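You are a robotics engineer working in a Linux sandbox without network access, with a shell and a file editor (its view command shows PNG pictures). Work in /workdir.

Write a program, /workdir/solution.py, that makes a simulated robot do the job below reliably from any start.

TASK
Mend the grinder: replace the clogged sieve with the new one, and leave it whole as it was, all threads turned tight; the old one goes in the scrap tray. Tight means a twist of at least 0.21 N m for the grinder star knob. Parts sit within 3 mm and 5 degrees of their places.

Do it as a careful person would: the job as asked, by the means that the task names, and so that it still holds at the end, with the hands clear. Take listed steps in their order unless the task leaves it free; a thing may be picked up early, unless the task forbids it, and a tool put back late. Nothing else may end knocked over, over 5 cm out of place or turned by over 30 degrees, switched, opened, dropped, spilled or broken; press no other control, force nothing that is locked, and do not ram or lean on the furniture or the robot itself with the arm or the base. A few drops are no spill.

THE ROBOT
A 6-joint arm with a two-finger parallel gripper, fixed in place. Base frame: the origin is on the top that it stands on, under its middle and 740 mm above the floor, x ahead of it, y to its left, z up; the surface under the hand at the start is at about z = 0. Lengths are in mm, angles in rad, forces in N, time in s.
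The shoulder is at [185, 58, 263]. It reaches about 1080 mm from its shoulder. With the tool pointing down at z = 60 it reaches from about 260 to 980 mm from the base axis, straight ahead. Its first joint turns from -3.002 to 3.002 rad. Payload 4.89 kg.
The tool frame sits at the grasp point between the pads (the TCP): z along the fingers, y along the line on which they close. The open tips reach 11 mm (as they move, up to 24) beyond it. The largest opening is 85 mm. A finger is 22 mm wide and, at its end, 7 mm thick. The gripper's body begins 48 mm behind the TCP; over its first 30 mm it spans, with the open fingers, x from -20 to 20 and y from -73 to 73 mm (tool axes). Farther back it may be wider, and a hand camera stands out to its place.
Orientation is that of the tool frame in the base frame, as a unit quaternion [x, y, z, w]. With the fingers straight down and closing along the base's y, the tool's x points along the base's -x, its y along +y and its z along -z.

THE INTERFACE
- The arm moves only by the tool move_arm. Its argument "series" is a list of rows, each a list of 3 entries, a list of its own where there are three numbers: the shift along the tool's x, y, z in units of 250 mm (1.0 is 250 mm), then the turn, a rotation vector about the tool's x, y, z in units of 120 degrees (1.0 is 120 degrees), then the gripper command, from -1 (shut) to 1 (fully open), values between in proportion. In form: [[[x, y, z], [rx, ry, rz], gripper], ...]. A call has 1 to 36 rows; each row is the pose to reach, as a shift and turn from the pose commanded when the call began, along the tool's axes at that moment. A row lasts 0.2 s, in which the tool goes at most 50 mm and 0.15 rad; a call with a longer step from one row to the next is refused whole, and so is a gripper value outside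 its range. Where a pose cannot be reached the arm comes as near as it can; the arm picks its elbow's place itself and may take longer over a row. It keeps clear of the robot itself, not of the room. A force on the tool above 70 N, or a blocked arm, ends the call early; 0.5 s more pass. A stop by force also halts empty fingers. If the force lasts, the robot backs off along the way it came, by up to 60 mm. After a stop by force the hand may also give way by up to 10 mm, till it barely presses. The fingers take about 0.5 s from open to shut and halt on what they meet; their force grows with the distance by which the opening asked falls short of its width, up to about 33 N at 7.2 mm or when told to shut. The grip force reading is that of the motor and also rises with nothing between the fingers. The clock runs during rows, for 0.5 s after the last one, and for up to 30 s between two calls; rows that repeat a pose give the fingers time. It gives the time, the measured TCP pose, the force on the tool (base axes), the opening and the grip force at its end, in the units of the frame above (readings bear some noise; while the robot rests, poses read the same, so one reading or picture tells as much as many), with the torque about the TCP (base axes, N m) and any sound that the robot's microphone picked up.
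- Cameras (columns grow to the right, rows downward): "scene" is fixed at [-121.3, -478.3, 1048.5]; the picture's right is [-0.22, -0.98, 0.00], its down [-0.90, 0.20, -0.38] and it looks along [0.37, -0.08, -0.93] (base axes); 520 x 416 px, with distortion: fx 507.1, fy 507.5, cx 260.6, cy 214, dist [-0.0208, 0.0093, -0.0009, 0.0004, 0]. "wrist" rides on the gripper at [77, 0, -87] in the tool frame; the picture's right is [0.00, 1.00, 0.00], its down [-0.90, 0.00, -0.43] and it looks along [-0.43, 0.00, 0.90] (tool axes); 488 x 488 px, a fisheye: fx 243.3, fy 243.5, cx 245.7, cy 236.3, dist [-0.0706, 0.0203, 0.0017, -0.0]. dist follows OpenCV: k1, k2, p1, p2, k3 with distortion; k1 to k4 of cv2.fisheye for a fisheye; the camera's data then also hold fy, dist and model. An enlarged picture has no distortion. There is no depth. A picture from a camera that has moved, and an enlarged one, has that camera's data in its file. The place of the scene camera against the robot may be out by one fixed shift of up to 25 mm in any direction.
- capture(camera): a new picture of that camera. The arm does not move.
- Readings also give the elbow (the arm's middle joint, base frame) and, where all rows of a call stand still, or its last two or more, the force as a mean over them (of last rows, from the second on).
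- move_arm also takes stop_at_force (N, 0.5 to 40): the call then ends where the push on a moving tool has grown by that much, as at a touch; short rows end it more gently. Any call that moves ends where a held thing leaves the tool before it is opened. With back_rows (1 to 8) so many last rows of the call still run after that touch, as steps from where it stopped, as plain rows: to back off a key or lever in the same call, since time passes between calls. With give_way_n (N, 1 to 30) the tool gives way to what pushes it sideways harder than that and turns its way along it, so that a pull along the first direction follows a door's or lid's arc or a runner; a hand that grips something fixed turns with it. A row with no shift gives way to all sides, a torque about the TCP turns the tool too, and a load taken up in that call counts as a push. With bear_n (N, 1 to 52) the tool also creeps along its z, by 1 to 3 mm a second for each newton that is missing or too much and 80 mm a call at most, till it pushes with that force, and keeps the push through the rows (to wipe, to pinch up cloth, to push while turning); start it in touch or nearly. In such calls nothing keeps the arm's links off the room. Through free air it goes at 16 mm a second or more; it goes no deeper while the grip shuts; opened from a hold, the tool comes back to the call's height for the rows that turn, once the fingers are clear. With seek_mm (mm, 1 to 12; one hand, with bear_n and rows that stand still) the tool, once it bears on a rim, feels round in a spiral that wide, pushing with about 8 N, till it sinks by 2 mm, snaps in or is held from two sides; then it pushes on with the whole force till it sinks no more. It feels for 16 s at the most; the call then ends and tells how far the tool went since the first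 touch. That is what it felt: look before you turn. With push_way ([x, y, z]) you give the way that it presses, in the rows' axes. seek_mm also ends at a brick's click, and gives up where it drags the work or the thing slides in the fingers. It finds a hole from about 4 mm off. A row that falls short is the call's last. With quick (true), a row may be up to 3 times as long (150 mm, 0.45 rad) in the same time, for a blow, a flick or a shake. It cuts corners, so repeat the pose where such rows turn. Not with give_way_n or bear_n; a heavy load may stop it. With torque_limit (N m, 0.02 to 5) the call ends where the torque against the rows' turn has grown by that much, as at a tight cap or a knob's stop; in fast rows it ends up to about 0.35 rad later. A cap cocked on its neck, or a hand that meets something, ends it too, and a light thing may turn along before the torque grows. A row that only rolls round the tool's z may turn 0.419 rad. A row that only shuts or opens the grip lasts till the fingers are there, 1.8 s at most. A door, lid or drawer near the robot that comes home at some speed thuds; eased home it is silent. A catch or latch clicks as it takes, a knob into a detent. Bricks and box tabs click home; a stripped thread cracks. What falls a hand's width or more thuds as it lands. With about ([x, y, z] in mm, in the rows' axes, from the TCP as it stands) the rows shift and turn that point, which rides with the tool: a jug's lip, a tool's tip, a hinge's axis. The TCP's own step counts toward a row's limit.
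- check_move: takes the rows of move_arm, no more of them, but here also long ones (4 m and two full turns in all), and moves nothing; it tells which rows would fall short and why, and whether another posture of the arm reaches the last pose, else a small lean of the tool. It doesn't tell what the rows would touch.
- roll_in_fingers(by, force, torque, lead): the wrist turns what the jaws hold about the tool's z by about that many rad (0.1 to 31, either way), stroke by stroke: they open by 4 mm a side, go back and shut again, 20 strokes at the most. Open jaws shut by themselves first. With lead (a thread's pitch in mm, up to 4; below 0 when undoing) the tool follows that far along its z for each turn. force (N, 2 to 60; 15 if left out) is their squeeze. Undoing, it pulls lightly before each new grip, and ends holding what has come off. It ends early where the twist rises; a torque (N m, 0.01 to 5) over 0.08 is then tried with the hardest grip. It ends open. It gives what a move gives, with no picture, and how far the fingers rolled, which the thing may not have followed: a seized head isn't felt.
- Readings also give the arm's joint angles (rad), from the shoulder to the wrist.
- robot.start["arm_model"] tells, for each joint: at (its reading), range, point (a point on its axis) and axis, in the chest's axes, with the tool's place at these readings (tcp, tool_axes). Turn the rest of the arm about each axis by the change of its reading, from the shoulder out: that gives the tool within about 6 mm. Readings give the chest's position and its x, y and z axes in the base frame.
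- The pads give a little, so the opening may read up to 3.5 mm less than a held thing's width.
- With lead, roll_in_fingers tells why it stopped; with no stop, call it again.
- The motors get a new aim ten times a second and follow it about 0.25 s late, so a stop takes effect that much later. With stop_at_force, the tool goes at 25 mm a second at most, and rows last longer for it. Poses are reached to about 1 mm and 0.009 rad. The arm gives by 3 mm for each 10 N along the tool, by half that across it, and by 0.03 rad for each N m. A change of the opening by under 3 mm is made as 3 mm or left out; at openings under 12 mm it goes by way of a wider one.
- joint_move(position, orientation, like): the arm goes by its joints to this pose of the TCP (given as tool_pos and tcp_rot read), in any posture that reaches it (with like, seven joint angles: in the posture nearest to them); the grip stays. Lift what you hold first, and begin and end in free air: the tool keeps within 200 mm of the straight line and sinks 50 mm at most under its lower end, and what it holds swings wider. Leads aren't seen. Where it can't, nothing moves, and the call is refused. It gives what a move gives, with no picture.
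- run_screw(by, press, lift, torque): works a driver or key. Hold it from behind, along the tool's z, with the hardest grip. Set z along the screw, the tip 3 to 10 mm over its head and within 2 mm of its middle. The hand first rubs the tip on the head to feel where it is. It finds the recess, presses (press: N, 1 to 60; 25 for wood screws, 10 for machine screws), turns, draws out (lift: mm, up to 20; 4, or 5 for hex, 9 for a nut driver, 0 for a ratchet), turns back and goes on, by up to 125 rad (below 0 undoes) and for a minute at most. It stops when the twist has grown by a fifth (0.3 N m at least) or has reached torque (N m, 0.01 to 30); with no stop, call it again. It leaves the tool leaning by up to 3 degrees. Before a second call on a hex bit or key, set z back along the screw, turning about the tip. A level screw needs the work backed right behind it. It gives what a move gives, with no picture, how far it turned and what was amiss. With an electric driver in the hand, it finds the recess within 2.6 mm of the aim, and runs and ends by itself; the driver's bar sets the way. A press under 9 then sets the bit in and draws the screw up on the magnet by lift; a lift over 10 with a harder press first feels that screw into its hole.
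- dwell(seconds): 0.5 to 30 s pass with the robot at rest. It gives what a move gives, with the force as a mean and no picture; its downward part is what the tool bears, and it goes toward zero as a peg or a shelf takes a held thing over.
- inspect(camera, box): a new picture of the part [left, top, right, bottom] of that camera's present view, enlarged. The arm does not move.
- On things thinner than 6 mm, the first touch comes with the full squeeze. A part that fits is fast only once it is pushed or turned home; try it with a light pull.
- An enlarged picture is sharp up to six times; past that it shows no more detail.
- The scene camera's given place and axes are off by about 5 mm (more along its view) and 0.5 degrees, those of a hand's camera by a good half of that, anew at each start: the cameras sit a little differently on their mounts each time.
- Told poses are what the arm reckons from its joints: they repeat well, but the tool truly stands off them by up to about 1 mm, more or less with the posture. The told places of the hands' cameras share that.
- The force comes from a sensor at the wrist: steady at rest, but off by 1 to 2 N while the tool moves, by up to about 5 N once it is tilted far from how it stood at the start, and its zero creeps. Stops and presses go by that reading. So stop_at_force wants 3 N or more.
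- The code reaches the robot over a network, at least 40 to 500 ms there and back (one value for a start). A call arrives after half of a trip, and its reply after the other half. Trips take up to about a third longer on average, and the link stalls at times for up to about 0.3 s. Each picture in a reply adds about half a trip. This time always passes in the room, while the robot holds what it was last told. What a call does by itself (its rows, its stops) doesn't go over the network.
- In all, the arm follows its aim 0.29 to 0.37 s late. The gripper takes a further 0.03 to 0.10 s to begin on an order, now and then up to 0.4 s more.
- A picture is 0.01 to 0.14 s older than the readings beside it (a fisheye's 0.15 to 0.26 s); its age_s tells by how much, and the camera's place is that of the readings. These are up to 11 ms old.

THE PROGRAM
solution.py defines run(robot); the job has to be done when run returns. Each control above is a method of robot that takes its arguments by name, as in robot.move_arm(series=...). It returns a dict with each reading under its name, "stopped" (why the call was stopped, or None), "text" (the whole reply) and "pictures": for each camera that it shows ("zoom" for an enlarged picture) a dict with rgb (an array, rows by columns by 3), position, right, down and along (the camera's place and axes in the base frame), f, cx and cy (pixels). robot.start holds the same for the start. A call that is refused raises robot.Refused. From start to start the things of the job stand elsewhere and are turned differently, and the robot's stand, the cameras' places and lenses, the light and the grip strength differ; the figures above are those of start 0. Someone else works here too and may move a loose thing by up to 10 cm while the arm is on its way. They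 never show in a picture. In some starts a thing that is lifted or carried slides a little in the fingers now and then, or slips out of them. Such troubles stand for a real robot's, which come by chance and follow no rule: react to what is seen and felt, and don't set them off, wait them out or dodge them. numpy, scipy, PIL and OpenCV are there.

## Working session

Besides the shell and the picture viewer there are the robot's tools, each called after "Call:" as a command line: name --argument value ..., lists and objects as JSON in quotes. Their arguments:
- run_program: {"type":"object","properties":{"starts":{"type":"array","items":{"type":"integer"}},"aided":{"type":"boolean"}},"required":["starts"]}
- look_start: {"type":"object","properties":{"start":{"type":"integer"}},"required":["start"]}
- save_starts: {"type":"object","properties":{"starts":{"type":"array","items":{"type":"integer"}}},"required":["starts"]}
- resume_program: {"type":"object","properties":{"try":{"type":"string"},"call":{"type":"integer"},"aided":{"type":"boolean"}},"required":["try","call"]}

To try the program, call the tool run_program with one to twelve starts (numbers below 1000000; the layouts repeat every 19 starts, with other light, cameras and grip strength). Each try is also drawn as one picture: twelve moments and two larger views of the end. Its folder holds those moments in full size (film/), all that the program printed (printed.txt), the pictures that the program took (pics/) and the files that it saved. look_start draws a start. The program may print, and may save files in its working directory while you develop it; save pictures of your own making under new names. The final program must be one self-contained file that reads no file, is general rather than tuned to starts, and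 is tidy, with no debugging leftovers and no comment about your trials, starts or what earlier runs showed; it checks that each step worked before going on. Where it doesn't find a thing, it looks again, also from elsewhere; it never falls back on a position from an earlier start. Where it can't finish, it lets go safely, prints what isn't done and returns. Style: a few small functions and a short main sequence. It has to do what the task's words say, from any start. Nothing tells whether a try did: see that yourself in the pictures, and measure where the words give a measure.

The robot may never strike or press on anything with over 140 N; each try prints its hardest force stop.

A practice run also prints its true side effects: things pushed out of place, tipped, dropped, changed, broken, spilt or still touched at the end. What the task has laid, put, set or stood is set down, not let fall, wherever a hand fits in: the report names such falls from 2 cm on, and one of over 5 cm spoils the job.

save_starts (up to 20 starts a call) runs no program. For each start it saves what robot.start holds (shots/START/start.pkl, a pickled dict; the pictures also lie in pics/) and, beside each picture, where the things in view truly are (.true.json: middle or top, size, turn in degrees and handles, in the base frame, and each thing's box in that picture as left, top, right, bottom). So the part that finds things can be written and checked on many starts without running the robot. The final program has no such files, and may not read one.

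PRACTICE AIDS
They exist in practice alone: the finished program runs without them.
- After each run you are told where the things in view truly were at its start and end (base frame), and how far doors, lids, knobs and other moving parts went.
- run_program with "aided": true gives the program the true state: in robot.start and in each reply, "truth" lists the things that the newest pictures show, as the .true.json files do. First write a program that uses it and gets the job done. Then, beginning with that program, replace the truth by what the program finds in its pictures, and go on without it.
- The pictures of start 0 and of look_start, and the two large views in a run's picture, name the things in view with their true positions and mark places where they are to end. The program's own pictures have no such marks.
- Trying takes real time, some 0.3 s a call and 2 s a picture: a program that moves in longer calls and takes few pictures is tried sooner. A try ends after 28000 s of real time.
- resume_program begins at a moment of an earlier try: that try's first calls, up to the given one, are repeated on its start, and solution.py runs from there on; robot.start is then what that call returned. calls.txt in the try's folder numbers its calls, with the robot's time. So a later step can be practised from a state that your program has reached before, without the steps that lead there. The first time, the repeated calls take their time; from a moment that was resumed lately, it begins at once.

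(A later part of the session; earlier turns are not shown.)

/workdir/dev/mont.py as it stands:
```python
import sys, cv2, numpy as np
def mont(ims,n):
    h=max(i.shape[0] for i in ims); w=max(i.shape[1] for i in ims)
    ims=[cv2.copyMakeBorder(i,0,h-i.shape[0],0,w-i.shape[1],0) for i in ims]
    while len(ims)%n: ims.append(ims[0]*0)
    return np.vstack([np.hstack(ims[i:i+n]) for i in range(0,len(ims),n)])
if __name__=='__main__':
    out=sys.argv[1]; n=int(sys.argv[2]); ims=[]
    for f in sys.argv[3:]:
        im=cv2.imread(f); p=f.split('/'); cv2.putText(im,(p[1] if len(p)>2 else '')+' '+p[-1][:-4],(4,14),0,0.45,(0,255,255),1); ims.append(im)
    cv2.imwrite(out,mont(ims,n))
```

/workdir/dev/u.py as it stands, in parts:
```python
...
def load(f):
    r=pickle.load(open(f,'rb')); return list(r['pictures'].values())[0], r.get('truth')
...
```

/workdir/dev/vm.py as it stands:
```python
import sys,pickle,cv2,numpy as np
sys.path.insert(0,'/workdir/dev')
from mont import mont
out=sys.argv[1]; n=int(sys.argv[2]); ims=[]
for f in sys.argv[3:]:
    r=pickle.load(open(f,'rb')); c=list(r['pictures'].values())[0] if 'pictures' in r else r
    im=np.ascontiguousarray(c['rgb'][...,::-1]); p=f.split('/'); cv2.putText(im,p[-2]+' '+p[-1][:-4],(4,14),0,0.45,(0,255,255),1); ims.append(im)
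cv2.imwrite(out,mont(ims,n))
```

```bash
            turns = self.turns(part.shape, part.pose, 12)
            for score, pose in search(views, part.shape.edges[::3], places, turns, count=3):
                part.pose = pose
                if score > 0.2 and self.examine(part):
                    return
        raise Failure(f"the {part.name} was not found")

    @staticmethod
    def turns(shape, pose, count):
        """Evenly spread turns of a shape about its axis, within its symmetry."""
        angles = (np.arange(count) / count - 0.5) * 2 * np.pi / shape.fold if shape.fold else [0]
        return [pose[:3, :3] @ turn(UP * a) for a in angles]

    def examine(self, part):
        """Looks closely where the part was last seen; True if it is there, with its pose renewed."""
        shape, place = part.shape, part.pose[:3, 3]
        hover = downward(place + UP * (shape.grip + 60), self.grip_yaw(part))
        if apart(hover, self.arm.aim) > 10 or abs(wrap(heading(hover) - heading(self.arm.aim))) > 0.5:
            self.arm.hop(hover, FUNNEL_Z + FINGERTIP + 25)
        else:
            self.arm.go(hover)
        view = self.arm.zoom(place + UP * shape.height * 0.6, shape.radius + 28)
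        turns = self.turns(shape, part.pose, 12 if shape is KNOB else 24)
        _, pose = search([view], shape.edges[::2], grid(place, 10, 0.8), turns)[0]
        score, pose = refine([view], shape.edges, pose, np.array([2, 2, 1, 0, 0, 0.1 * bool(shape.fold)]))
        if score < 0.3:
            return False
        part.pose = pose
        return True

    def locate(self, part):
        if not self.examine(part):
            self.hunt(part)

    # Choosing grips and places

    def within_limit(self, place, yaw):
        wrist = self.arm.wrist(place, yaw)
        return yaw + wrist - np.clip(wrist, -WRIST_LIMIT, WRIST_LIMIT)

    def swing(self, place, outward):
        """The least and greatest yaw of a stroke on the knob at this place."""
        wrist = self.arm.wrist(place, outward)
        return (outward + max(-STROKE, wrist - WRIST_LIMIT), outward + min(STROKE, wrist + WRIST_LIMIT))

    def outward(self, place):
        x, y, _ = place - self.grinder[:3, 3]
        return np.arctan2(y, x)

    def roomiest(self, place, shape, yaws):
        """The yaw among these that leaves fingers, knuckles and camera the most room."""
        others = self.clutter[np.linalg.norm(self.clutter - place * [1, 1, 0], axis=1) > shape.radius + 15]
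        tree = cKDTree(others)
        jaw = shape.width / 2 + 15
        hand = np.array([[0, jaw, 0], [0, -jaw, 0], [0, 70, 0], [0, -70, 0], [90, 0, 0]])

        def merit(yaw):
            room = tree.query(place * [1, 1, 0] + hand @ turn(UP * yaw).T)[0] + [0, 0, 5, 5, 0]
            return min(room.min(), 45) - 2 * abs(self.arm.wrist(place, yaw))
        return max((yaw for yaw in yaws if abs(self.arm.wrist(place, yaw)) < WRIST_LIMIT - 0.1), key=merit)

    def grip_yaw(self, part, pose=None):
        pose = part.pose if pose is None else pose
        place, axis = pose[:3, 3], self.grinder[:3, 3]
        ear = min(STUD_ANGLES, key=lambda a: abs(self.arm.wrist(axis, heading(self.grinder) + a)))
        if part.shape is COVER:
            return self.within_limit(place, heading(pose) + ear)
        if apart(pose, self.grinder) < 25:
            return heading(self.grinder) + ear
        if place[2] > BOX_Z - 10:
            return np.mean(self.swing(place, self.outward(place)))
        if self.tray is not None and apart(pose, self.tray) < 40:
            return min(heading(self.tray) + np.array([-np.pi, np.pi]) / 2,
                       key=lambda yaw: abs(self.arm.wrist(place, yaw)))
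        return self.roomiest(place, part.shape, np.radians(np.arange(0, 360, 10)))

    def free_place(self, part):
        """A pose on bare bench near the grinder's front, with room for the part and the hand."""
        axis = self.grinder[:3, 3]
        places = grid(axis, 330, 10).reshape(-1, 3)
        room = cKDTree(self.clutter).query(places)[0] - max(part.shape.radius + 25, 60)
        if self.cover is not part and self.cover.pose[2, 3] < BOX_Z:
            room = np.minimum(room, np.linalg.norm(places - self.cover.pose[:3, 3], axis=1) - 160)
        front = axis - 150 * self.grinder[:3, 1]
        cost = np.linalg.norm(places - front, axis=1) + np.linalg.norm(places - axis, axis=1)
        cost += 10 * np.maximum(15 - room, 0)
        for i in [i for i in np.argsort(cost) if room[i] > 0][:400:4]:
            pose = frame(places[i], part.pose[:3, :3])
            tool = downward(places[i] + UP * part.shape.grip, self.grip_yaw(part, pose))
            if self.arm.reaches(*[frame(shift) @ tool for shift in
                                  ([0, 0, 200], [25, 25, 0], [-25, 25, 0], [-25, -25, 0], [25, -25, 0])]):
                return pose
        raise Failure(f"there is no room to put the {part.name} down")

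    # Handling parts

    def grasp(self, part, height=None):
        """Goes down round the part with open jaws; the part must have been examined."""
        arm, shape = self.arm, part.shape
        on_stud = shape is KNOB and part.pose[2, 3] > BOX_Z - 10
        arm.jaws(shape.width + (7 if on_stud else 17))
        grip = downward(part.pose[:3, 3] + UP * (height or shape.grip), self.grip_yaw(part))
        arm.go(raised(grip, 45))
        arm.settle(raised(grip, 45))
        if arm.feel(-45, 6):
            raise Mishap(f"the fingers met something above the {part.name}")
        arm.settle(grip)

    def check_hold(self, part):
        if abs(self.arm.width - part.shape.width) > 4:
            raise Mishap(f"the {part.name} is not in the fingers")

    def pick(self, part):
        self.locate(part)
        self.grasp(part)
        self.arm.jaws(0)
        self.check_hold(part)
        self.held, self.hold = part, np.linalg.inv(self.arm.pose) @ part.pose
        if self.arm.feel(40, 20):
            raise Mishap(f"the {part.name} is stuck")
        self.measure_hold(part)

    def measure_hold(self, part):
        """Looks at how the part sits in the fingers."""
        self.check_hold(part)
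        shape, pose = part.shape, self.arm.pose @ self.hold
        view = self.arm.zoom(pose[:3, 3] + UP * shape.height * 0.6, shape.radius + 15)
        places = np.array([grid(pose[:3, 3] + UP * z, 1.6, 0.8) for z in np.arange(-16, 3, 0.8)])
        turns = self.turns(shape, pose, 12) if shape is KNOB else [pose[:3, :3]]
        _, pose = search([view], shape.edges[::2], places, turns)[0]
        score, pose = refine([view], shape.edges, pose, np.array([1, 1, 2, 0.01, 0.01, 0.05 * bool(shape.fold)]))
        if score < 0.15:
            raise Mishap(f"the {part.name} is askew in the fingers")
        self.hold = np.linalg.inv(self.arm.pose) @ pose

    def tool_for(self, part, target, yaw):
        """The tool pose that brings the held part to the target; a round part may turn."""
        if part.shape is not COVER:
            target = upright(target[:3, 3], yaw - heading(np.linalg.inv(self.hold)))
        return target @ np.linalg.inv(self.hold)

    def carry(self, part, target, yaw, height):
        """Carries the held part to this height above the target; gives the tool's goal there."""
        hang = max(self.hold[2, 3], FINGERTIP)
        top = THROAT_Z + THROAT.height if part.shape is COVER else FUNNEL_Z
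        self.arm.hop(raised(self.tool_for(part, target, yaw), height), top + hang + 20)
        self.measure_hold(part)
        goal = self.tool_for(part, target, yaw)
        self.arm.go(raised(goal, height))
        self.arm.settle(raised(goal, height), self.hold[2, 3])
        return goal

    def release(self, part, gap=12):
        self.arm.jaws(part.shape.width + gap)
        self.held = None
        self.arm.feel(30, 10)

    def set_down(self, part, target, yaw):
        goal = self.carry(part, target, yaw, 50)
        self.arm.feel(-65, 4)
        if self.arm.pose[2, 3] - goal[2, 3] > 4:
            raise Mishap(f"something is in the way of the {part.name}")
        part.pose = at_height(self.arm.pose @ self.hold, target[2, 3])
        part.pose = upright(part.pose[:3, 3], heading(part.pose))
        self.release(part)

    def insert(self, part, target):
        """Lowers the held part into its place and feels round for it if it stands proud."""
        arm, shape = self.arm, part.shape
        goal = self.carry(part, target, self.grip_yaw(part, target), 36)
        if not arm.feel(shape.socket + 3 - 36, 6):
            arm.settle(raised(goal, shape.socket + 3), self.hold[2, 3])
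            arm.feel(-shape.socket - 10, 8)
        if arm.pose[2, 3] - goal[2, 3] > 2.5:
            raise Mishap(f"the {part.name} does not go into its place")
        part.pose = target

    def recover(self):
        """Frees the hand after a mishap, setting down what it still holds."""
        arm, part = self.arm, self.held
        arm.feel(40, 20)
        if part is not None:
            if abs(arm.width - part.shape.width) <= 4:
                spot = self.free_place(part)
                self.set_down(part, spot, self.grip_yaw(part, spot))
            self.held = None
        arm.jaws(85)

    def repeat(self, step, part):
        """Does a step, recovering from mishaps in between."""
        trouble = None
        for _ in range(TRIES):
            try:
                if trouble:
                    self.recover()
                return step(part)
            except Mishap as mishap:
                trouble = mishap
        raise Failure(str(trouble))

    # Threads

    def strokes(self, start, end, count, rows=2, **options):
        """Turns the knob by strokes from yaw start to yaw end; ends gripping it."""
        arm = self.arm
        place, gap = arm.aim[:3, 3], KNOB.width + 7
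        way, yaw = [], start + wrap(heading(arm.aim) - start)
        for _ in range(count):
            way += [(downward(place, y), gap) for y in np.linspace(yaw, start, 4 if not way else 3)]
            way += [(downward(place, y), 0) for y in [*np.linspace(start, end, rows + 1), end]]
            yaw = end
        return arm.follow(way, **options)

    def unscrew(self, knob):
        self.locate(knob)
        knob.home = upright([*knob.pose[:2, 3], EAR_Z])
        low, high = self.swing(knob.home[:3, 3], self.outward(knob.home[:3, 3]))
        self.grasp(knob, EAR_Z + KNOB.grip + THREAD - 1.5 - knob.pose[2, 3])
        for batch in range(25):
            self.strokes(low, high, 5)
            self.check_hold(knob)
            if batch * 5 * (high - low) > 8 * np.pi:
                rest = self.arm.force[2]
                self.arm.go(raised(self.arm.aim, 3))
                free = rest - self.arm.force[2] < 2.5
                self.arm.go(raised(self.arm.aim, -3))
                if free:
                    knob.pose = raised(knob.home, THREAD)
                    return self.release(knob, 7)
        raise Mishap(f"the {knob.name} does not come loose")

    def screw_tight(self, knob):
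        arm = self.arm
        low, high = self.swing(knob.home[:3, 3], self.outward(knob.home[:3, 3]))
        arm.go(raised(arm.aim, -1))
        arm.go(downward(arm.aim[:3, 3], low))
        arm.jaws(KNOB.width + 7)
        self.held = None
        grip = downward(knob.home[:3, 3] + UP * (KNOB.grip + THREAD - 1.5), low)
        arm.go(grip)
        arm.settle(grip)
        for _ in range(int(10 * np.pi / (high - low)) // 5):
            if self.strokes(high, low, 5, torque_limit=TIGHT):
                break
        stops = 0
        for _ in range(30):
            stops += self.strokes(high, low, 1, rows=8, torque_limit=TIGHT)
            if stops == 2:
                knob.pose = knob.home
                return self.release(knob, 7)
        raise Mishap(f"the {knob.name} does not tighten")

    # The steps

    def park(self, part):
        self.survey()
        spot = self.free_place(part)
        self.pick(part)
        self.set_down(part, spot, self.grip_yaw(part, spot))
        self.locate(part)

    def scrap(self, part):
        self.tray = next((t for view in self.survey() if (t := spot_tray(view, self.grinder[:3, 3])) is not None), None)
        if self.tray is None:
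            raise Mishap("the scrap tray was not found")
        self.pick(part)
        spot = raised(self.tray, TRAY_Z)
        self.arm.hop(downward(spot[:3, 3] + UP * 260, self.grip_yaw(part, spot)), 260)
        tray = spot_tray(self.arm.look(), spot[:3, 3])
        self.tray = self.tray if tray is None else tray
        spot = raised(self.tray, TRAY_Z)
        self.set_down(part, spot, self.grip_yaw(part, spot))
        self.locate(part)

    def fit(self, part):
        target = part.home
        if part is self.throat:
            target = at_height(self.new.pose, THROAT_Z)
        self.pick(part)
        self.insert(part, target)
        self.release(part)
        if not self.examine(part):
            raise Mishap(f"the {part.name} is not in its place")

    def fasten(self, knob):
        self.pick(knob)
        self.insert(knob, raised(knob.home, THREAD))
        self.screw_tight(knob)
        if not self.examine(knob):
            raise Mishap(f"the {knob.name} is not in its place")


def run(robot):
    job = Job(robot)
    job.measure_grinder()
    job.name_parts()
    job.hunt(job.new)
    for knob in job.knobs:
        job.repeat(job.unscrew, knob)
        job.repeat(job.park, knob)
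    job.repeat(job.park, job.cover)
    job.repeat(job.park, job.throat)
    job.repeat(job.scrap, job.old)
    for part in (job.new, job.throat, job.cover):
        job.repeat(job.fit, part)
    for knob in job.knobs:
        job.repeat(job.fasten, knob)
    job.arm.go(at_height(job.arm.aim, SURVEY_Z))
E
cat > hook.py <<'E'


# ================= dev hook =================
import pickle as _pk, time as _tm, functools as _ft, traceback as _tb
_L=open('log.txt','w'); _S={'d':0,'n':0,'t':0,'truth':None,'calls':0}
def _f(x):
    if isinstance(x,Part): return x.name+'@'+_f(x.pose)
    if isinstance(x,np.ndarray):
        if x.shape==(4,4): return '<%.1f %.1f %.1f y%.1f l%.1f>'%(*x[:3,3],np.degrees(heading(x)),np.degrees(min(lean(x),np.pi-lean(x)) if abs(x[2,2])>0.9 else lean(x)))
        return str(np.round(x,3).tolist()) if x.size<13 else '..'
    if isinstance(x,(float,np.floating)): return '%.2f'%x
    if isinstance(x,View): return 'v%d'%getattr(x,'n',0)
    if isinstance(x,(list,tuple)): return '['+' '.join(_f(y) for y in x[:6])+']'
    if isinstance(x,(Job,Arm,Shape)): return ''
    return getattr(x,'__name__',None) or str(x)
def _w(s): _L.write('%7.1f %s%s\n'%(_S['t'],' '*_S['d'],s)); _L.flush()
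def _wrap(fn,pre=True,skip=0):
    @_ft.wraps(fn)
    def g(*a,**k):
        if pre: _w('> '+fn.__name__+' '+' '.join(_f(x) for x in a))
        _S['d']+=1
        try: r=fn(*a,**k)
        except (Mishap,Failure) as e:
            _S['d']-=1; _w('! %s %s: %s'%(fn.__name__,type(e).__name__,e))
            if not hasattr(e,'told'): e.told=1; print(int(_S['t']),fn.__name__,str(e)[:70])
            raise
        _S['d']-=1
        if r is not None or not pre: _w('= '+fn.__name__+' '+('' if pre else ' '.join(_f(x) for x in a[:1]))+' -> '+_f(r))
        return r
    return g
for _n,_v in list(vars(Job).items()):
    if callable(_v) and _n[0]!='_' and _n not in('above','on_grinder','turns','within_limit','swing','outward','roomiest','grip_yaw','tool_for','check_hold','repeat','strokes') and not isinstance(_v,staticmethod): setattr(Job,_n,_wrap(_v))
for _n in ('refine','calibrate','spot_tray','search'): globals()[_n]=_wrap(globals()[_n],False)
for _n in ('settle',):
    def _mk(fn):
        def g(s,goal,*a):
            c=_S['calls']; fn(s,goal,*a); _w('settle %d miss %s'%(_S['calls']-c,_f(np.round((goal-s.pose)[:3]@[0,0,a[0] if a else 0,1],1))))
        return g
    setattr(Arm,_n,_mk(getattr(Arm,_n)))
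_vi=View.__init__
def _init(s,picture,mount=np.zeros(6)):
    _vi(s,picture,mount); _S['n']+=1; s.n=_S['n']
    _pk.dump({'pictures':{'p':picture},'mount':mount,'truth':_S['truth'],'tool':_S.get('tool')},open('v%03d.pkl'%s.n,'wb'))
    if _S['truth'] and _S.get('tool') is not None:
        p=np.array(_S['tool'][0]); T=[t for t in _S['truth'] if 'centre' in t and t['name']!='leaflet']
        T.sort(key=lambda t:np.hypot(*(t['centre']-p)[:2])+0.3*abs(t['centre'][2]-p[2]))
        _w('view %d truth %s'%(s.n,[(t['name'][-7:],t['centre'],t['yaw'],t['tilt']) for t in T[:2]]))
View.__init__=_init
class _Spy:
    def __init__(s,r): s._r=r; s.start=r.start; s.Refused=r.Refused
    def __getattr__(s,n):
        def call(**k):
            r=getattr(s._r,n)(**k); _S['calls']+=1; _S['t']=r.get('clock',_S['t']); _S['truth']=r.get('truth')
            if 'tool_pos' in r:
                _S['tool']=(r['tool_pos'],r['tcp_rot']); o={a:b for a,b in k.items() if a!='series'}
                snd=[l for l in r['text'].split('\n') if 'sound' in l or 'heard' in l]
                if o or r['stopped'] or snd or n!='move_arm' or _S.get('w')!=round(r['gripper_width']/5):
                    _w('#%d %s %s p%s F%s T%.2f w%.1f %s %s'%(_S['calls'],n[:4],o or '',r['tool_pos'],r['ft_force'],r['torque'][2],r['gripper_width'],(r['stopped'] or '')[:60],snd or ''))
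                _S['w']=round(r['gripper_width']/5)
            return r
        return call
_run=run
def run(robot):
    t0=_tm.time()
    try: _run(_Spy(robot))
    except Exception: _w(_tb.format_exc()); print(_tb.format_exc()[-400:])
    print('end',_S['t'],'calls',_S['calls'],'real',int(_tm.time()-t0))
E
cat > b.sh <<'E'
#!/bin/sh
cd /workdir/dev; cat main.py hook.py $1 > ../solution.py; python3 -m py_compile ../solution.py
E
chmod +x b.sh; ./b.sh; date
```

```text
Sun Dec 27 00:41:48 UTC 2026
```

Call:
run_program --starts '[2,4]' --aided true

```text
start 2: the program ran to its end; ended at 1630 s after 632 calls; force stops 0; side effects: none; picture: runs/015_start2/film.png
truly, at the start (base frame, mm): new sieve middle [481.0, 88.0, 17.0], turned -158.0 degrees; feed throat middle [610.0, 153.0, 124.0], turned 0.0 degrees; grinder cover middle [610.0, 168.0, 128.0], turned 0.0 degrees; grinder star knob middle [610.0, 223.0, 101.0], turned 0.0 degrees; grinder star knob middle [549.0, 118.0, 101.0], turned 0.0 degrees; grinder star knob middle [671.0, 118.0, 101.0], turned 0.0 degrees; scrap tray top [870.0, 148.0, 4.0], turned 0.0 degrees; leaflet middle [353.0, 369.0, 133.0], turned -1.0 degrees
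truly, at the end (base frame, mm): feed throat middle [610.0, 153.0, 124.0], turned 10.0 degrees; grinder cover middle [611.0, 168.0, 128.0], turned 0.0 degrees; grinder star knob middle [610.0, 223.0, 100.0], turned 112.0 degrees; grinder star knob middle [549.0, 118.0, 100.0], turned 122.0 degrees; grinder star knob middle [671.0, 118.0, 100.0], turned -42.0 degrees; clogged sieve middle [872.0, 147.0, 21.0], turned 61.0 degrees; scrap tray top [870.0, 148.0, 4.0], turned 0.0 degrees; scrap tray middle [870.0, 148.0, 14.0], turned 0.0 degrees
end 1630.0 calls 632 real 621

start 4: the program ran to its end; ended at 976 s after 474 calls; force stops 4, the hardest at 88 N; side effects: grain mill leaflet is still touched; picture: runs/015_start4/film.png
truly, at the start (base frame, mm): new sieve middle [221.0, -400.0, 17.0], turned 174.0 degrees; grinder cover middle [268.0, -610.0, 128.0], turned -90.0 degrees; grinder star knob middle [323.0, -610.0, 101.0], turned -90.0 degrees; grinder star knob middle [218.0, -549.0, 101.0], turned -90.0 degrees; grinder star knob middle [218.0, -671.0, 101.0], turned -90.0 degrees; scrap tray top [248.0, -870.0, 4.0], turned -90.0 degrees; leaflet middle [535.0, -351.0, 133.0], turned -91.0 degrees
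truly, at the end (base frame, mm): feed throat middle [-34.0, -698.0, 14.0], turned -87.0 degrees; grinder cover middle [48.0, -860.0, 46.0], turned -90.0 degrees; grinder star knob middle [84.0, -510.0, 11.0], turned 130.0 degrees; grinder star knob middle [73.0, -610.0, 11.0], turned 28.0 degrees; grinder star knob middle [73.0, -719.0, 11.0], turned -64.0 degrees; clogged sieve middle [247.0, -870.0, 21.0], turned -30.0 degrees; scrap tray top [248.0, -870.0, 4.0], turned -90.0 degrees; leaflet middle [557.0, -352.0, 133.0], turned -90.0 degrees
868 carry stopped in row 6: the held thing left the tool; the commanded pose is 
919 pick stopped in row 1: the force on the tool passed its limit at 70 N (the 
933 pick the new sieve is not in the fingers
966 examine stopped in row 7: the force on the tool passed its limit at 88 N (the 
971 examine stopped in row 4: the force on the tool passed its limit at 74 N (the 
976 examine stopped in row 4: the force on the tool passed its limit at 78 N (the 
 run
    try: _run(_Spy(robot))
         ~~~~^^^^^^^^^^^^^
  File "solution.py", line 851, in run
    job.repeat(job.fit, part)
    ~~~~~~~~~~^^^^^^^^^^^^^^^
  File "solution.py", line 745, in repeat
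    raise Failure(str(trouble))
<run_path>.Failure: stopped in row 4: the force on the tool passed its limit at 78 N (the readings are from after the stop); the commanded pose is now the measured one

end 976.4 calls 474 real 372
```

View /workdir/runs/015_start2/film.png

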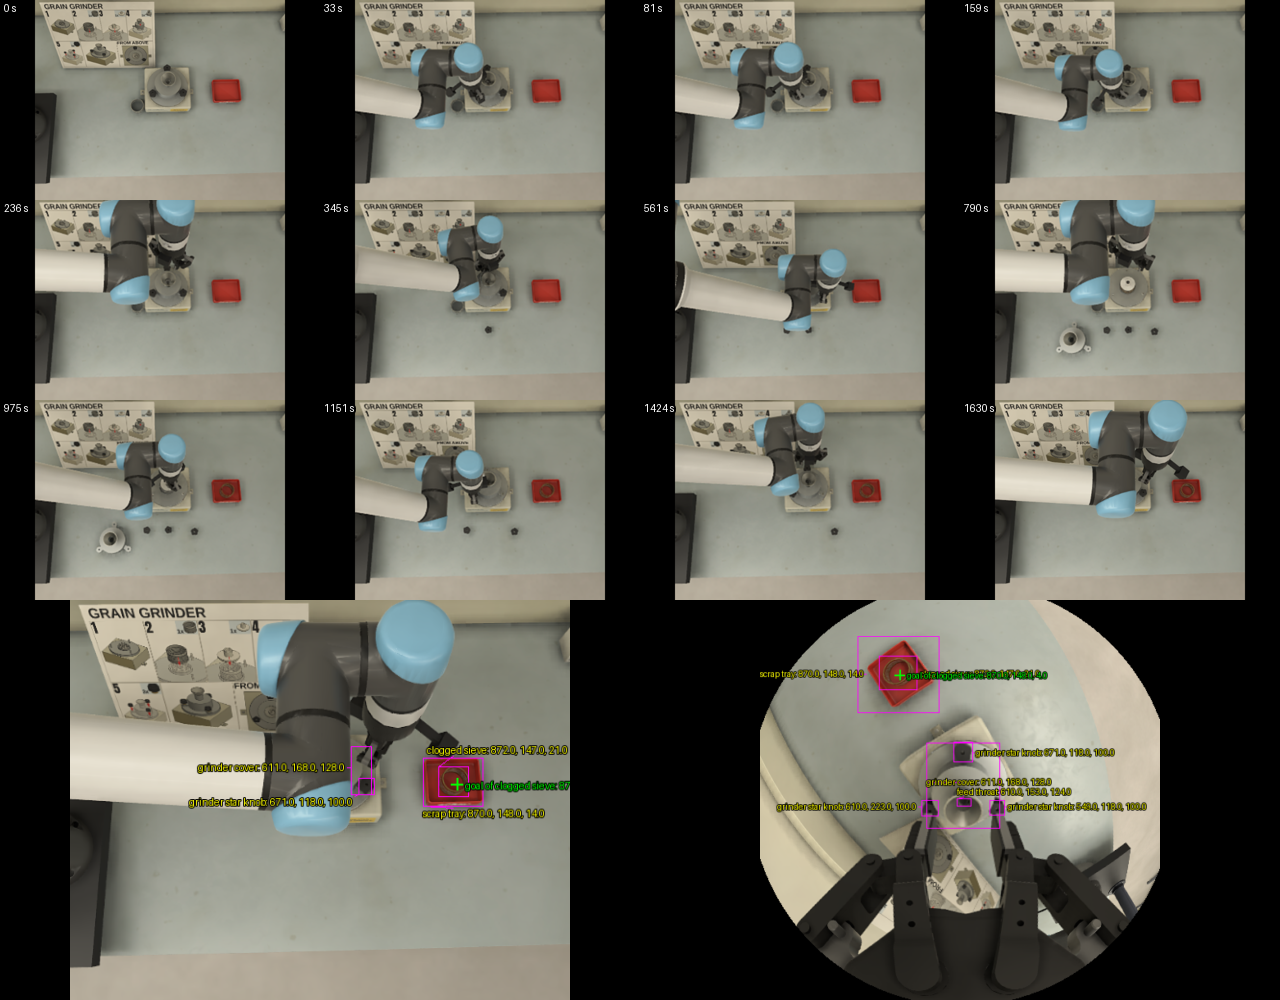

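```bash
cd /workdir; awk '$1>845' runs/015_start4/log.txt | cut -c1-210 | head -90
```

```text
  845.9    #395 move  p[247.9, -870.2, 39.9] F[-1.0, 0.0, -0.1] T-0.02 w69.2  
  847.9    #396 move {'stop_at_force': 10} p[248.0, -870.3, 69.5] F[-0.6, 0.1, -0.7] T-0.04 w69.2  
  847.9  > locate  clogged sieve@<247.7 -870.8 4.0 y-30.4 l0.0>
  847.9   > examine  clogged sieve@<247.7 -870.8 4.0 y-30.4 l0.0>
  849.0    view 60 truth [('d sieve', [247.0, -870.0, 21.0], -30.0, 0), ('ap tray', [248.0, -870.0, 14.0], -90.0, 0)]
  849.0    = search [v60] -> [[0.92 <247.3 -870.4 4.0 y-30.4 l0.0>]]
  849.0    = refine [v60] -> [0.93 <247.5 -870.1 3.7 y-30.4 l0.0>]
  849.0   = examine  -> True
  849.0 > fit  new sieve@<221.5 -400.0 -0.0 y-90.1 l0.0>
  849.0  > pick  new sieve@<221.5 -400.0 -0.0 y-90.1 l0.0>
  849.0   > locate  new sieve@<221.5 -400.0 -0.0 y-90.1 l0.0>
  849.0    > examine  new sieve@<221.5 -400.0 -0.0 y-90.1 l0.0>
  855.0     view 61 truth [('w sieve', [221.0, -400.0, 17.0], 174.0, 0), ('ar knob', [84.0, -510.0, 11.0], 130.0, 0)]
  855.0     = search [v61] -> [[0.77 <221.1 -399.6 -0.0 y-90.1 l0.0>]]
  855.0     = refine [v61] -> [0.80 <221.5 -399.9 -0.2 y-90.1 l0.0>]
  855.0    = examine  -> True
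  855.0   > grasp  new sieve@<221.5 -399.9 -0.2 y-90.1 l0.0>
  856.4    #403 move  p[222.1, -399.9, 94.3] F[-0.9, -0.2, -0.1] T-0.01 w74.4  
  858.5    settle 1 miss [0.2, -0.2, 0.2]
  861.1    #406 move {'stop_at_force': 6} p[221.5, -399.6, 34.7] F[-0.7, -0.4, 0.0] T-0.03 w74.4  
  861.1    settle 0 miss [-0.0, -0.3, 0.1]
  862.6   #407 move  p[221.6, -399.7, 34.8] F[-1.1, -0.3, 0.6] T-0.02 w56.8  
  865.0   #408 move {'stop_at_force': 20} p[221.6, -399.3, 74.5] F[-0.7, -0.7, -1.3] T-0.05 w56.8  
  865.0   > measure_hold  new sieve@<221.5 -399.9 -0.2 y-90.1 l0.0>
  865.0    view 62 truth [('w sieve', [221.0, -399.0, 57.0], 174.0, 1), ('ar knob', [84.0, -510.0, 11.0], 130.0, 0)]
  865.0    = search [v62] -> [[0.70 <220.7 -400.3 39.5 y-90.1 l0.0>]]
  865.0    = refine [v62] -> [0.76 <220.6 -399.5 40.0 y-90.1 l0.8>]
  865.0  > insert  new sieve@<221.5 -399.9 -0.2 y-90.1 l0.0> <253.5 -610.2 82.0 y-90.1 l0.0>
  865.0   > carry  new sieve@<221.5 -399.9 -0.2 y-90.1 l0.0> <253.5 -610.2 82.0 y-90.1 l0.0> 2.09 36
  868.6    #411 move  p[254.2, -610.0, 229.7] F[-1.1, 0.0, -0.3] T-0.03 w0.0 stopped in row 6: the held thing left the tool; the commande ['heard: thud']
  868.6   ! carry Mishap: stopped in row 6: the held thing left the tool; the commanded pose is now the measured one
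  868.6  ! insert Mishap: stopped in row 6: the held thing left the tool; the commanded pose is now the measured one
  868.6 ! fit Mishap: stopped in row 6: the held thing left the tool; the commanded pose is now the measured one
  868.6 > recover 
  871.0  #412 move {'stop_at_force': 20} p[254.3, -610.0, 269.7] F[-1.2, -0.1, -0.6] T-0.04 w0.0  
  872.7  #413 move  p[254.3, -610.0, 269.6] F[-1.1, -0.3, -0.6] T-0.03 w85.2  
  872.7 > fit  new sieve@<221.5 -399.9 -0.2 y-90.1 l0.0>
  872.7  > pick  new sieve@<221.5 -399.9 -0.2 y-90.1 l0.0>
  872.7   > locate  new sieve@<221.5 -399.9 -0.2 y-90.1 l0.0>
  872.7    > examine  new sieve@<221.5 -399.9 -0.2 y-90.1 l0.0>
  877.2     view 63 truth [('ar knob', [84.0, -510.0, 11.0], 130.0, 0), ('ar knob', [73.0, -610.0, 11.0], 28.0, 0)]
  877.2     = search [v63] -> [[0.01 <222.7 -405.9 -0.2 y-90.1 l0.0>]]
  877.2     = refine [v63] -> [0.01 <222.6 -405.8 0.2 y-90.1 l0.0>]
  877.2    = examine  -> False
  877.2    > hunt  new sieve@<221.5 -399.9 -0.2 y-90.1 l0.0>
  877.2     > survey  [253.522, -610.15, 0.0] 330
  883.7      view 64 truth [('ar knob', [73.0, -610.0, 11.0], 28.0, 0), ('ar knob', [84.0, -510.0, 11.0], 130.0, 0)]
  889.9      view 65 truth [('ar knob', [73.0, -610.0, 11.0], 28.0, 0), ('ar knob', [84.0, -510.0, 11.0], 130.0, 0)]
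  896.1      view 66 truth [('ar knob', [73.0, -610.0, 11.0], 28.0, 0), ('ar knob', [84.0, -510.0, 11.0], 130.0, 0)]
  896.1     = survey  -> [v64 v65 v66]
  896.1     = search [v64 v65 v66] -> [[0.41 <493.5 -469.2 0.0 y-90.1 l0.0>] [0.35 <-1.5 -685.2 0.0 y-90.1 l0.0>] [0.33 <223.5 -826.2 0.0 y-90.1 l0.0>]]
  896.1     > examine  new sieve@<493.5 -469.2 0.0 y-90.1 l0.0>
  905.8      view 67 truth [('ar knob', [84.0, -510.0, 11.0], 130.0, 0), ('ar knob', [73.0, -610.0, 11.0], 28.0, 0)]
  905.8      = search [v67] -> [[0.26 <503.5 -476.0 0.0 y-90.1 l0.0>]]
  905.8      = refine [v67] -> [0.25 <503.1 -476.1 0.9 y-90.1 l0.0>]
  905.8     = examine  -> False
  905.8     > examine  new sieve@<-1.5 -685.2 0.0 y-90.1 l0.0>
  913.2      view 68 truth [(' throat', [-27.0, -690.0, 14.0], -90.0, 0), ('ar knob', [73.0, -719.0, 11.0], -64.0, 0)]
  913.2      = search [v68] -> [[0.46 <-10.7 -688.0 0.0 y-90.1 l0.0>]]
  913.2      = refine [v68] -> [0.50 <-13.3 -688.3 -3.1 y-90.1 l0.0>]
  913.2     = examine  -> True
  913.2   > grasp  new sieve@<-13.3 -688.3 -3.1 y-90.1 l0.0>
  914.6    #438 move  p[-2.2, -684.7, 95.3] F[-0.6, -0.3, 0.1] T-0.04 w74.4  
  915.9    settle 0 miss [0.2, 0.1, 0.4]
  918.5    #440 move {'stop_at_force': 6} p[-13.6, -688.3, 31.6] F[-0.8, -0.2, 0.1] T-0.01 w74.4  
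  918.5    settle 0 miss [0.3, -0.0, 0.3]
  919.6   #441 move  p[-13.7, -688.7, 33.7] F[-0.8, -0.3, 1.1] T-0.03 w21.6 stopped in row 1: the force on the tool passed its limit at  
  919.6  ! pick Mishap: stopped in row 1: the force on the tool passed its limit at 70 N (the readings are from after the stop); the commanded pose is now the measured one
  919.6 ! fit Mishap: stopped in row 1: the force on the tool passed its limit at 70 N (the readings are from after the stop); the commanded pose is now the measured one
  919.6 > recover 
  922.0  #442 move {'stop_at_force': 20} p[-13.8, -688.1, 73.7] F[-0.8, -0.4, -1.0] T-0.03 w21.6  
  923.5  #443 move  p[-13.9, -688.1, 73.7] F[-0.7, -0.3, -0.5] T-0.02 w84.8  
  923.5 > fit  new sieve@<-13.3 -688.3 -3.1 y-90.1 l0.0>
  923.5  > pick  new sieve@<-13.3 -688.3 -3.1 y-90.1 l0.0>
  923.5   > locate  new sieve@<-13.3 -688.3 -3.1 y-90.1 l0.0>
  923.5    > examine  new sieve@<-13.3 -688.3 -3.1 y-90.1 l0.0>
  924.5     view 69 truth [(' throat', [-29.0, -694.0, 14.0], -92.0, 0), ('ar knob', [73.0, -719.0, 11.0], -64.0, 0)]
  924.5     = search [v69] -> [[0.52 <-17.7 -691.1 -3.1 y-90.1 l0.0>]]
  924.5     = refine [v69] -> [0.57 <-20.0 -691.1 -6.4 y-90.1 l0.0>]
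  924.5    = examine  -> True
  924.5   > grasp  new sieve@<-20.0 -691.1 -6.4 y-90.1 l0.0>
  925.9    #446 move  p[-13.7, -688.1, 91.6] F[-0.9, -0.4, -0.9] T-0.03 w74.8  
  929.3    settle 0 miss [-0.1, -0.2, -0.1]
  932.0    #448 move {'stop_at_force': 6} p[-19.7, -691.0, 28.2] F[-1.0, -0.2, 0.4] T-0.01 w74.8  
  932.0    settle 0 miss [-0.3, -0.1, 0.4]
  933.4   #449 move  p[-20.1, -691.8, 32.2] F[0.6, -1.6, 7.8] T0.02 w40.4  
  933.4  ! pick Mishap: the new sieve is not in the fingers
  933.4 ! fit Mishap: the new sieve is not in the fingers
  933.4 > recover 
  936.0  #450 move {'stop_at_force': 20} p[-20.4, -691.2, 67.9] F[-0.9, 0.0, -0.9] T-0.04 w40.4  
```

```bash
cd /workdir; ls runs/015_start4/film; python3 dev/vm.py dev/a.png 3 runs/015_start4/v0{62,63,64,65,66,67}.pkl; python3 - <<'E'
import pickle
for n in (62,63,64,65,66):
    print(n,[(t['name'],t['centre'],t['tilt']) for t in pickle.load(open(f'/workdir/runs/015_start4/v0{n}.pkl','rb'))['truth'] if 'new' in t['name']])
E
```

```text
00_0s.png
01_32s.png
02_57s.png
03_98s.png
04_146s.png
05_223s.png
06_275s.png
07_416s.png
08_518s.png
09_728s.png
10_854s.png
11_976s.png
62 [('new sieve', [221.0, -399.0, 57.0], 1)]
63 [('new sieve', [117.0, 1612.0, 27.0], 93)]
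64 [('new sieve', [118.0, 1610.0, 27.0], 90)]
65 [('new sieve', [118.0, 1610.0, 27.0], 90)]
66 [('new sieve', [118.0, 1610.0, 27.0], 90)]
```

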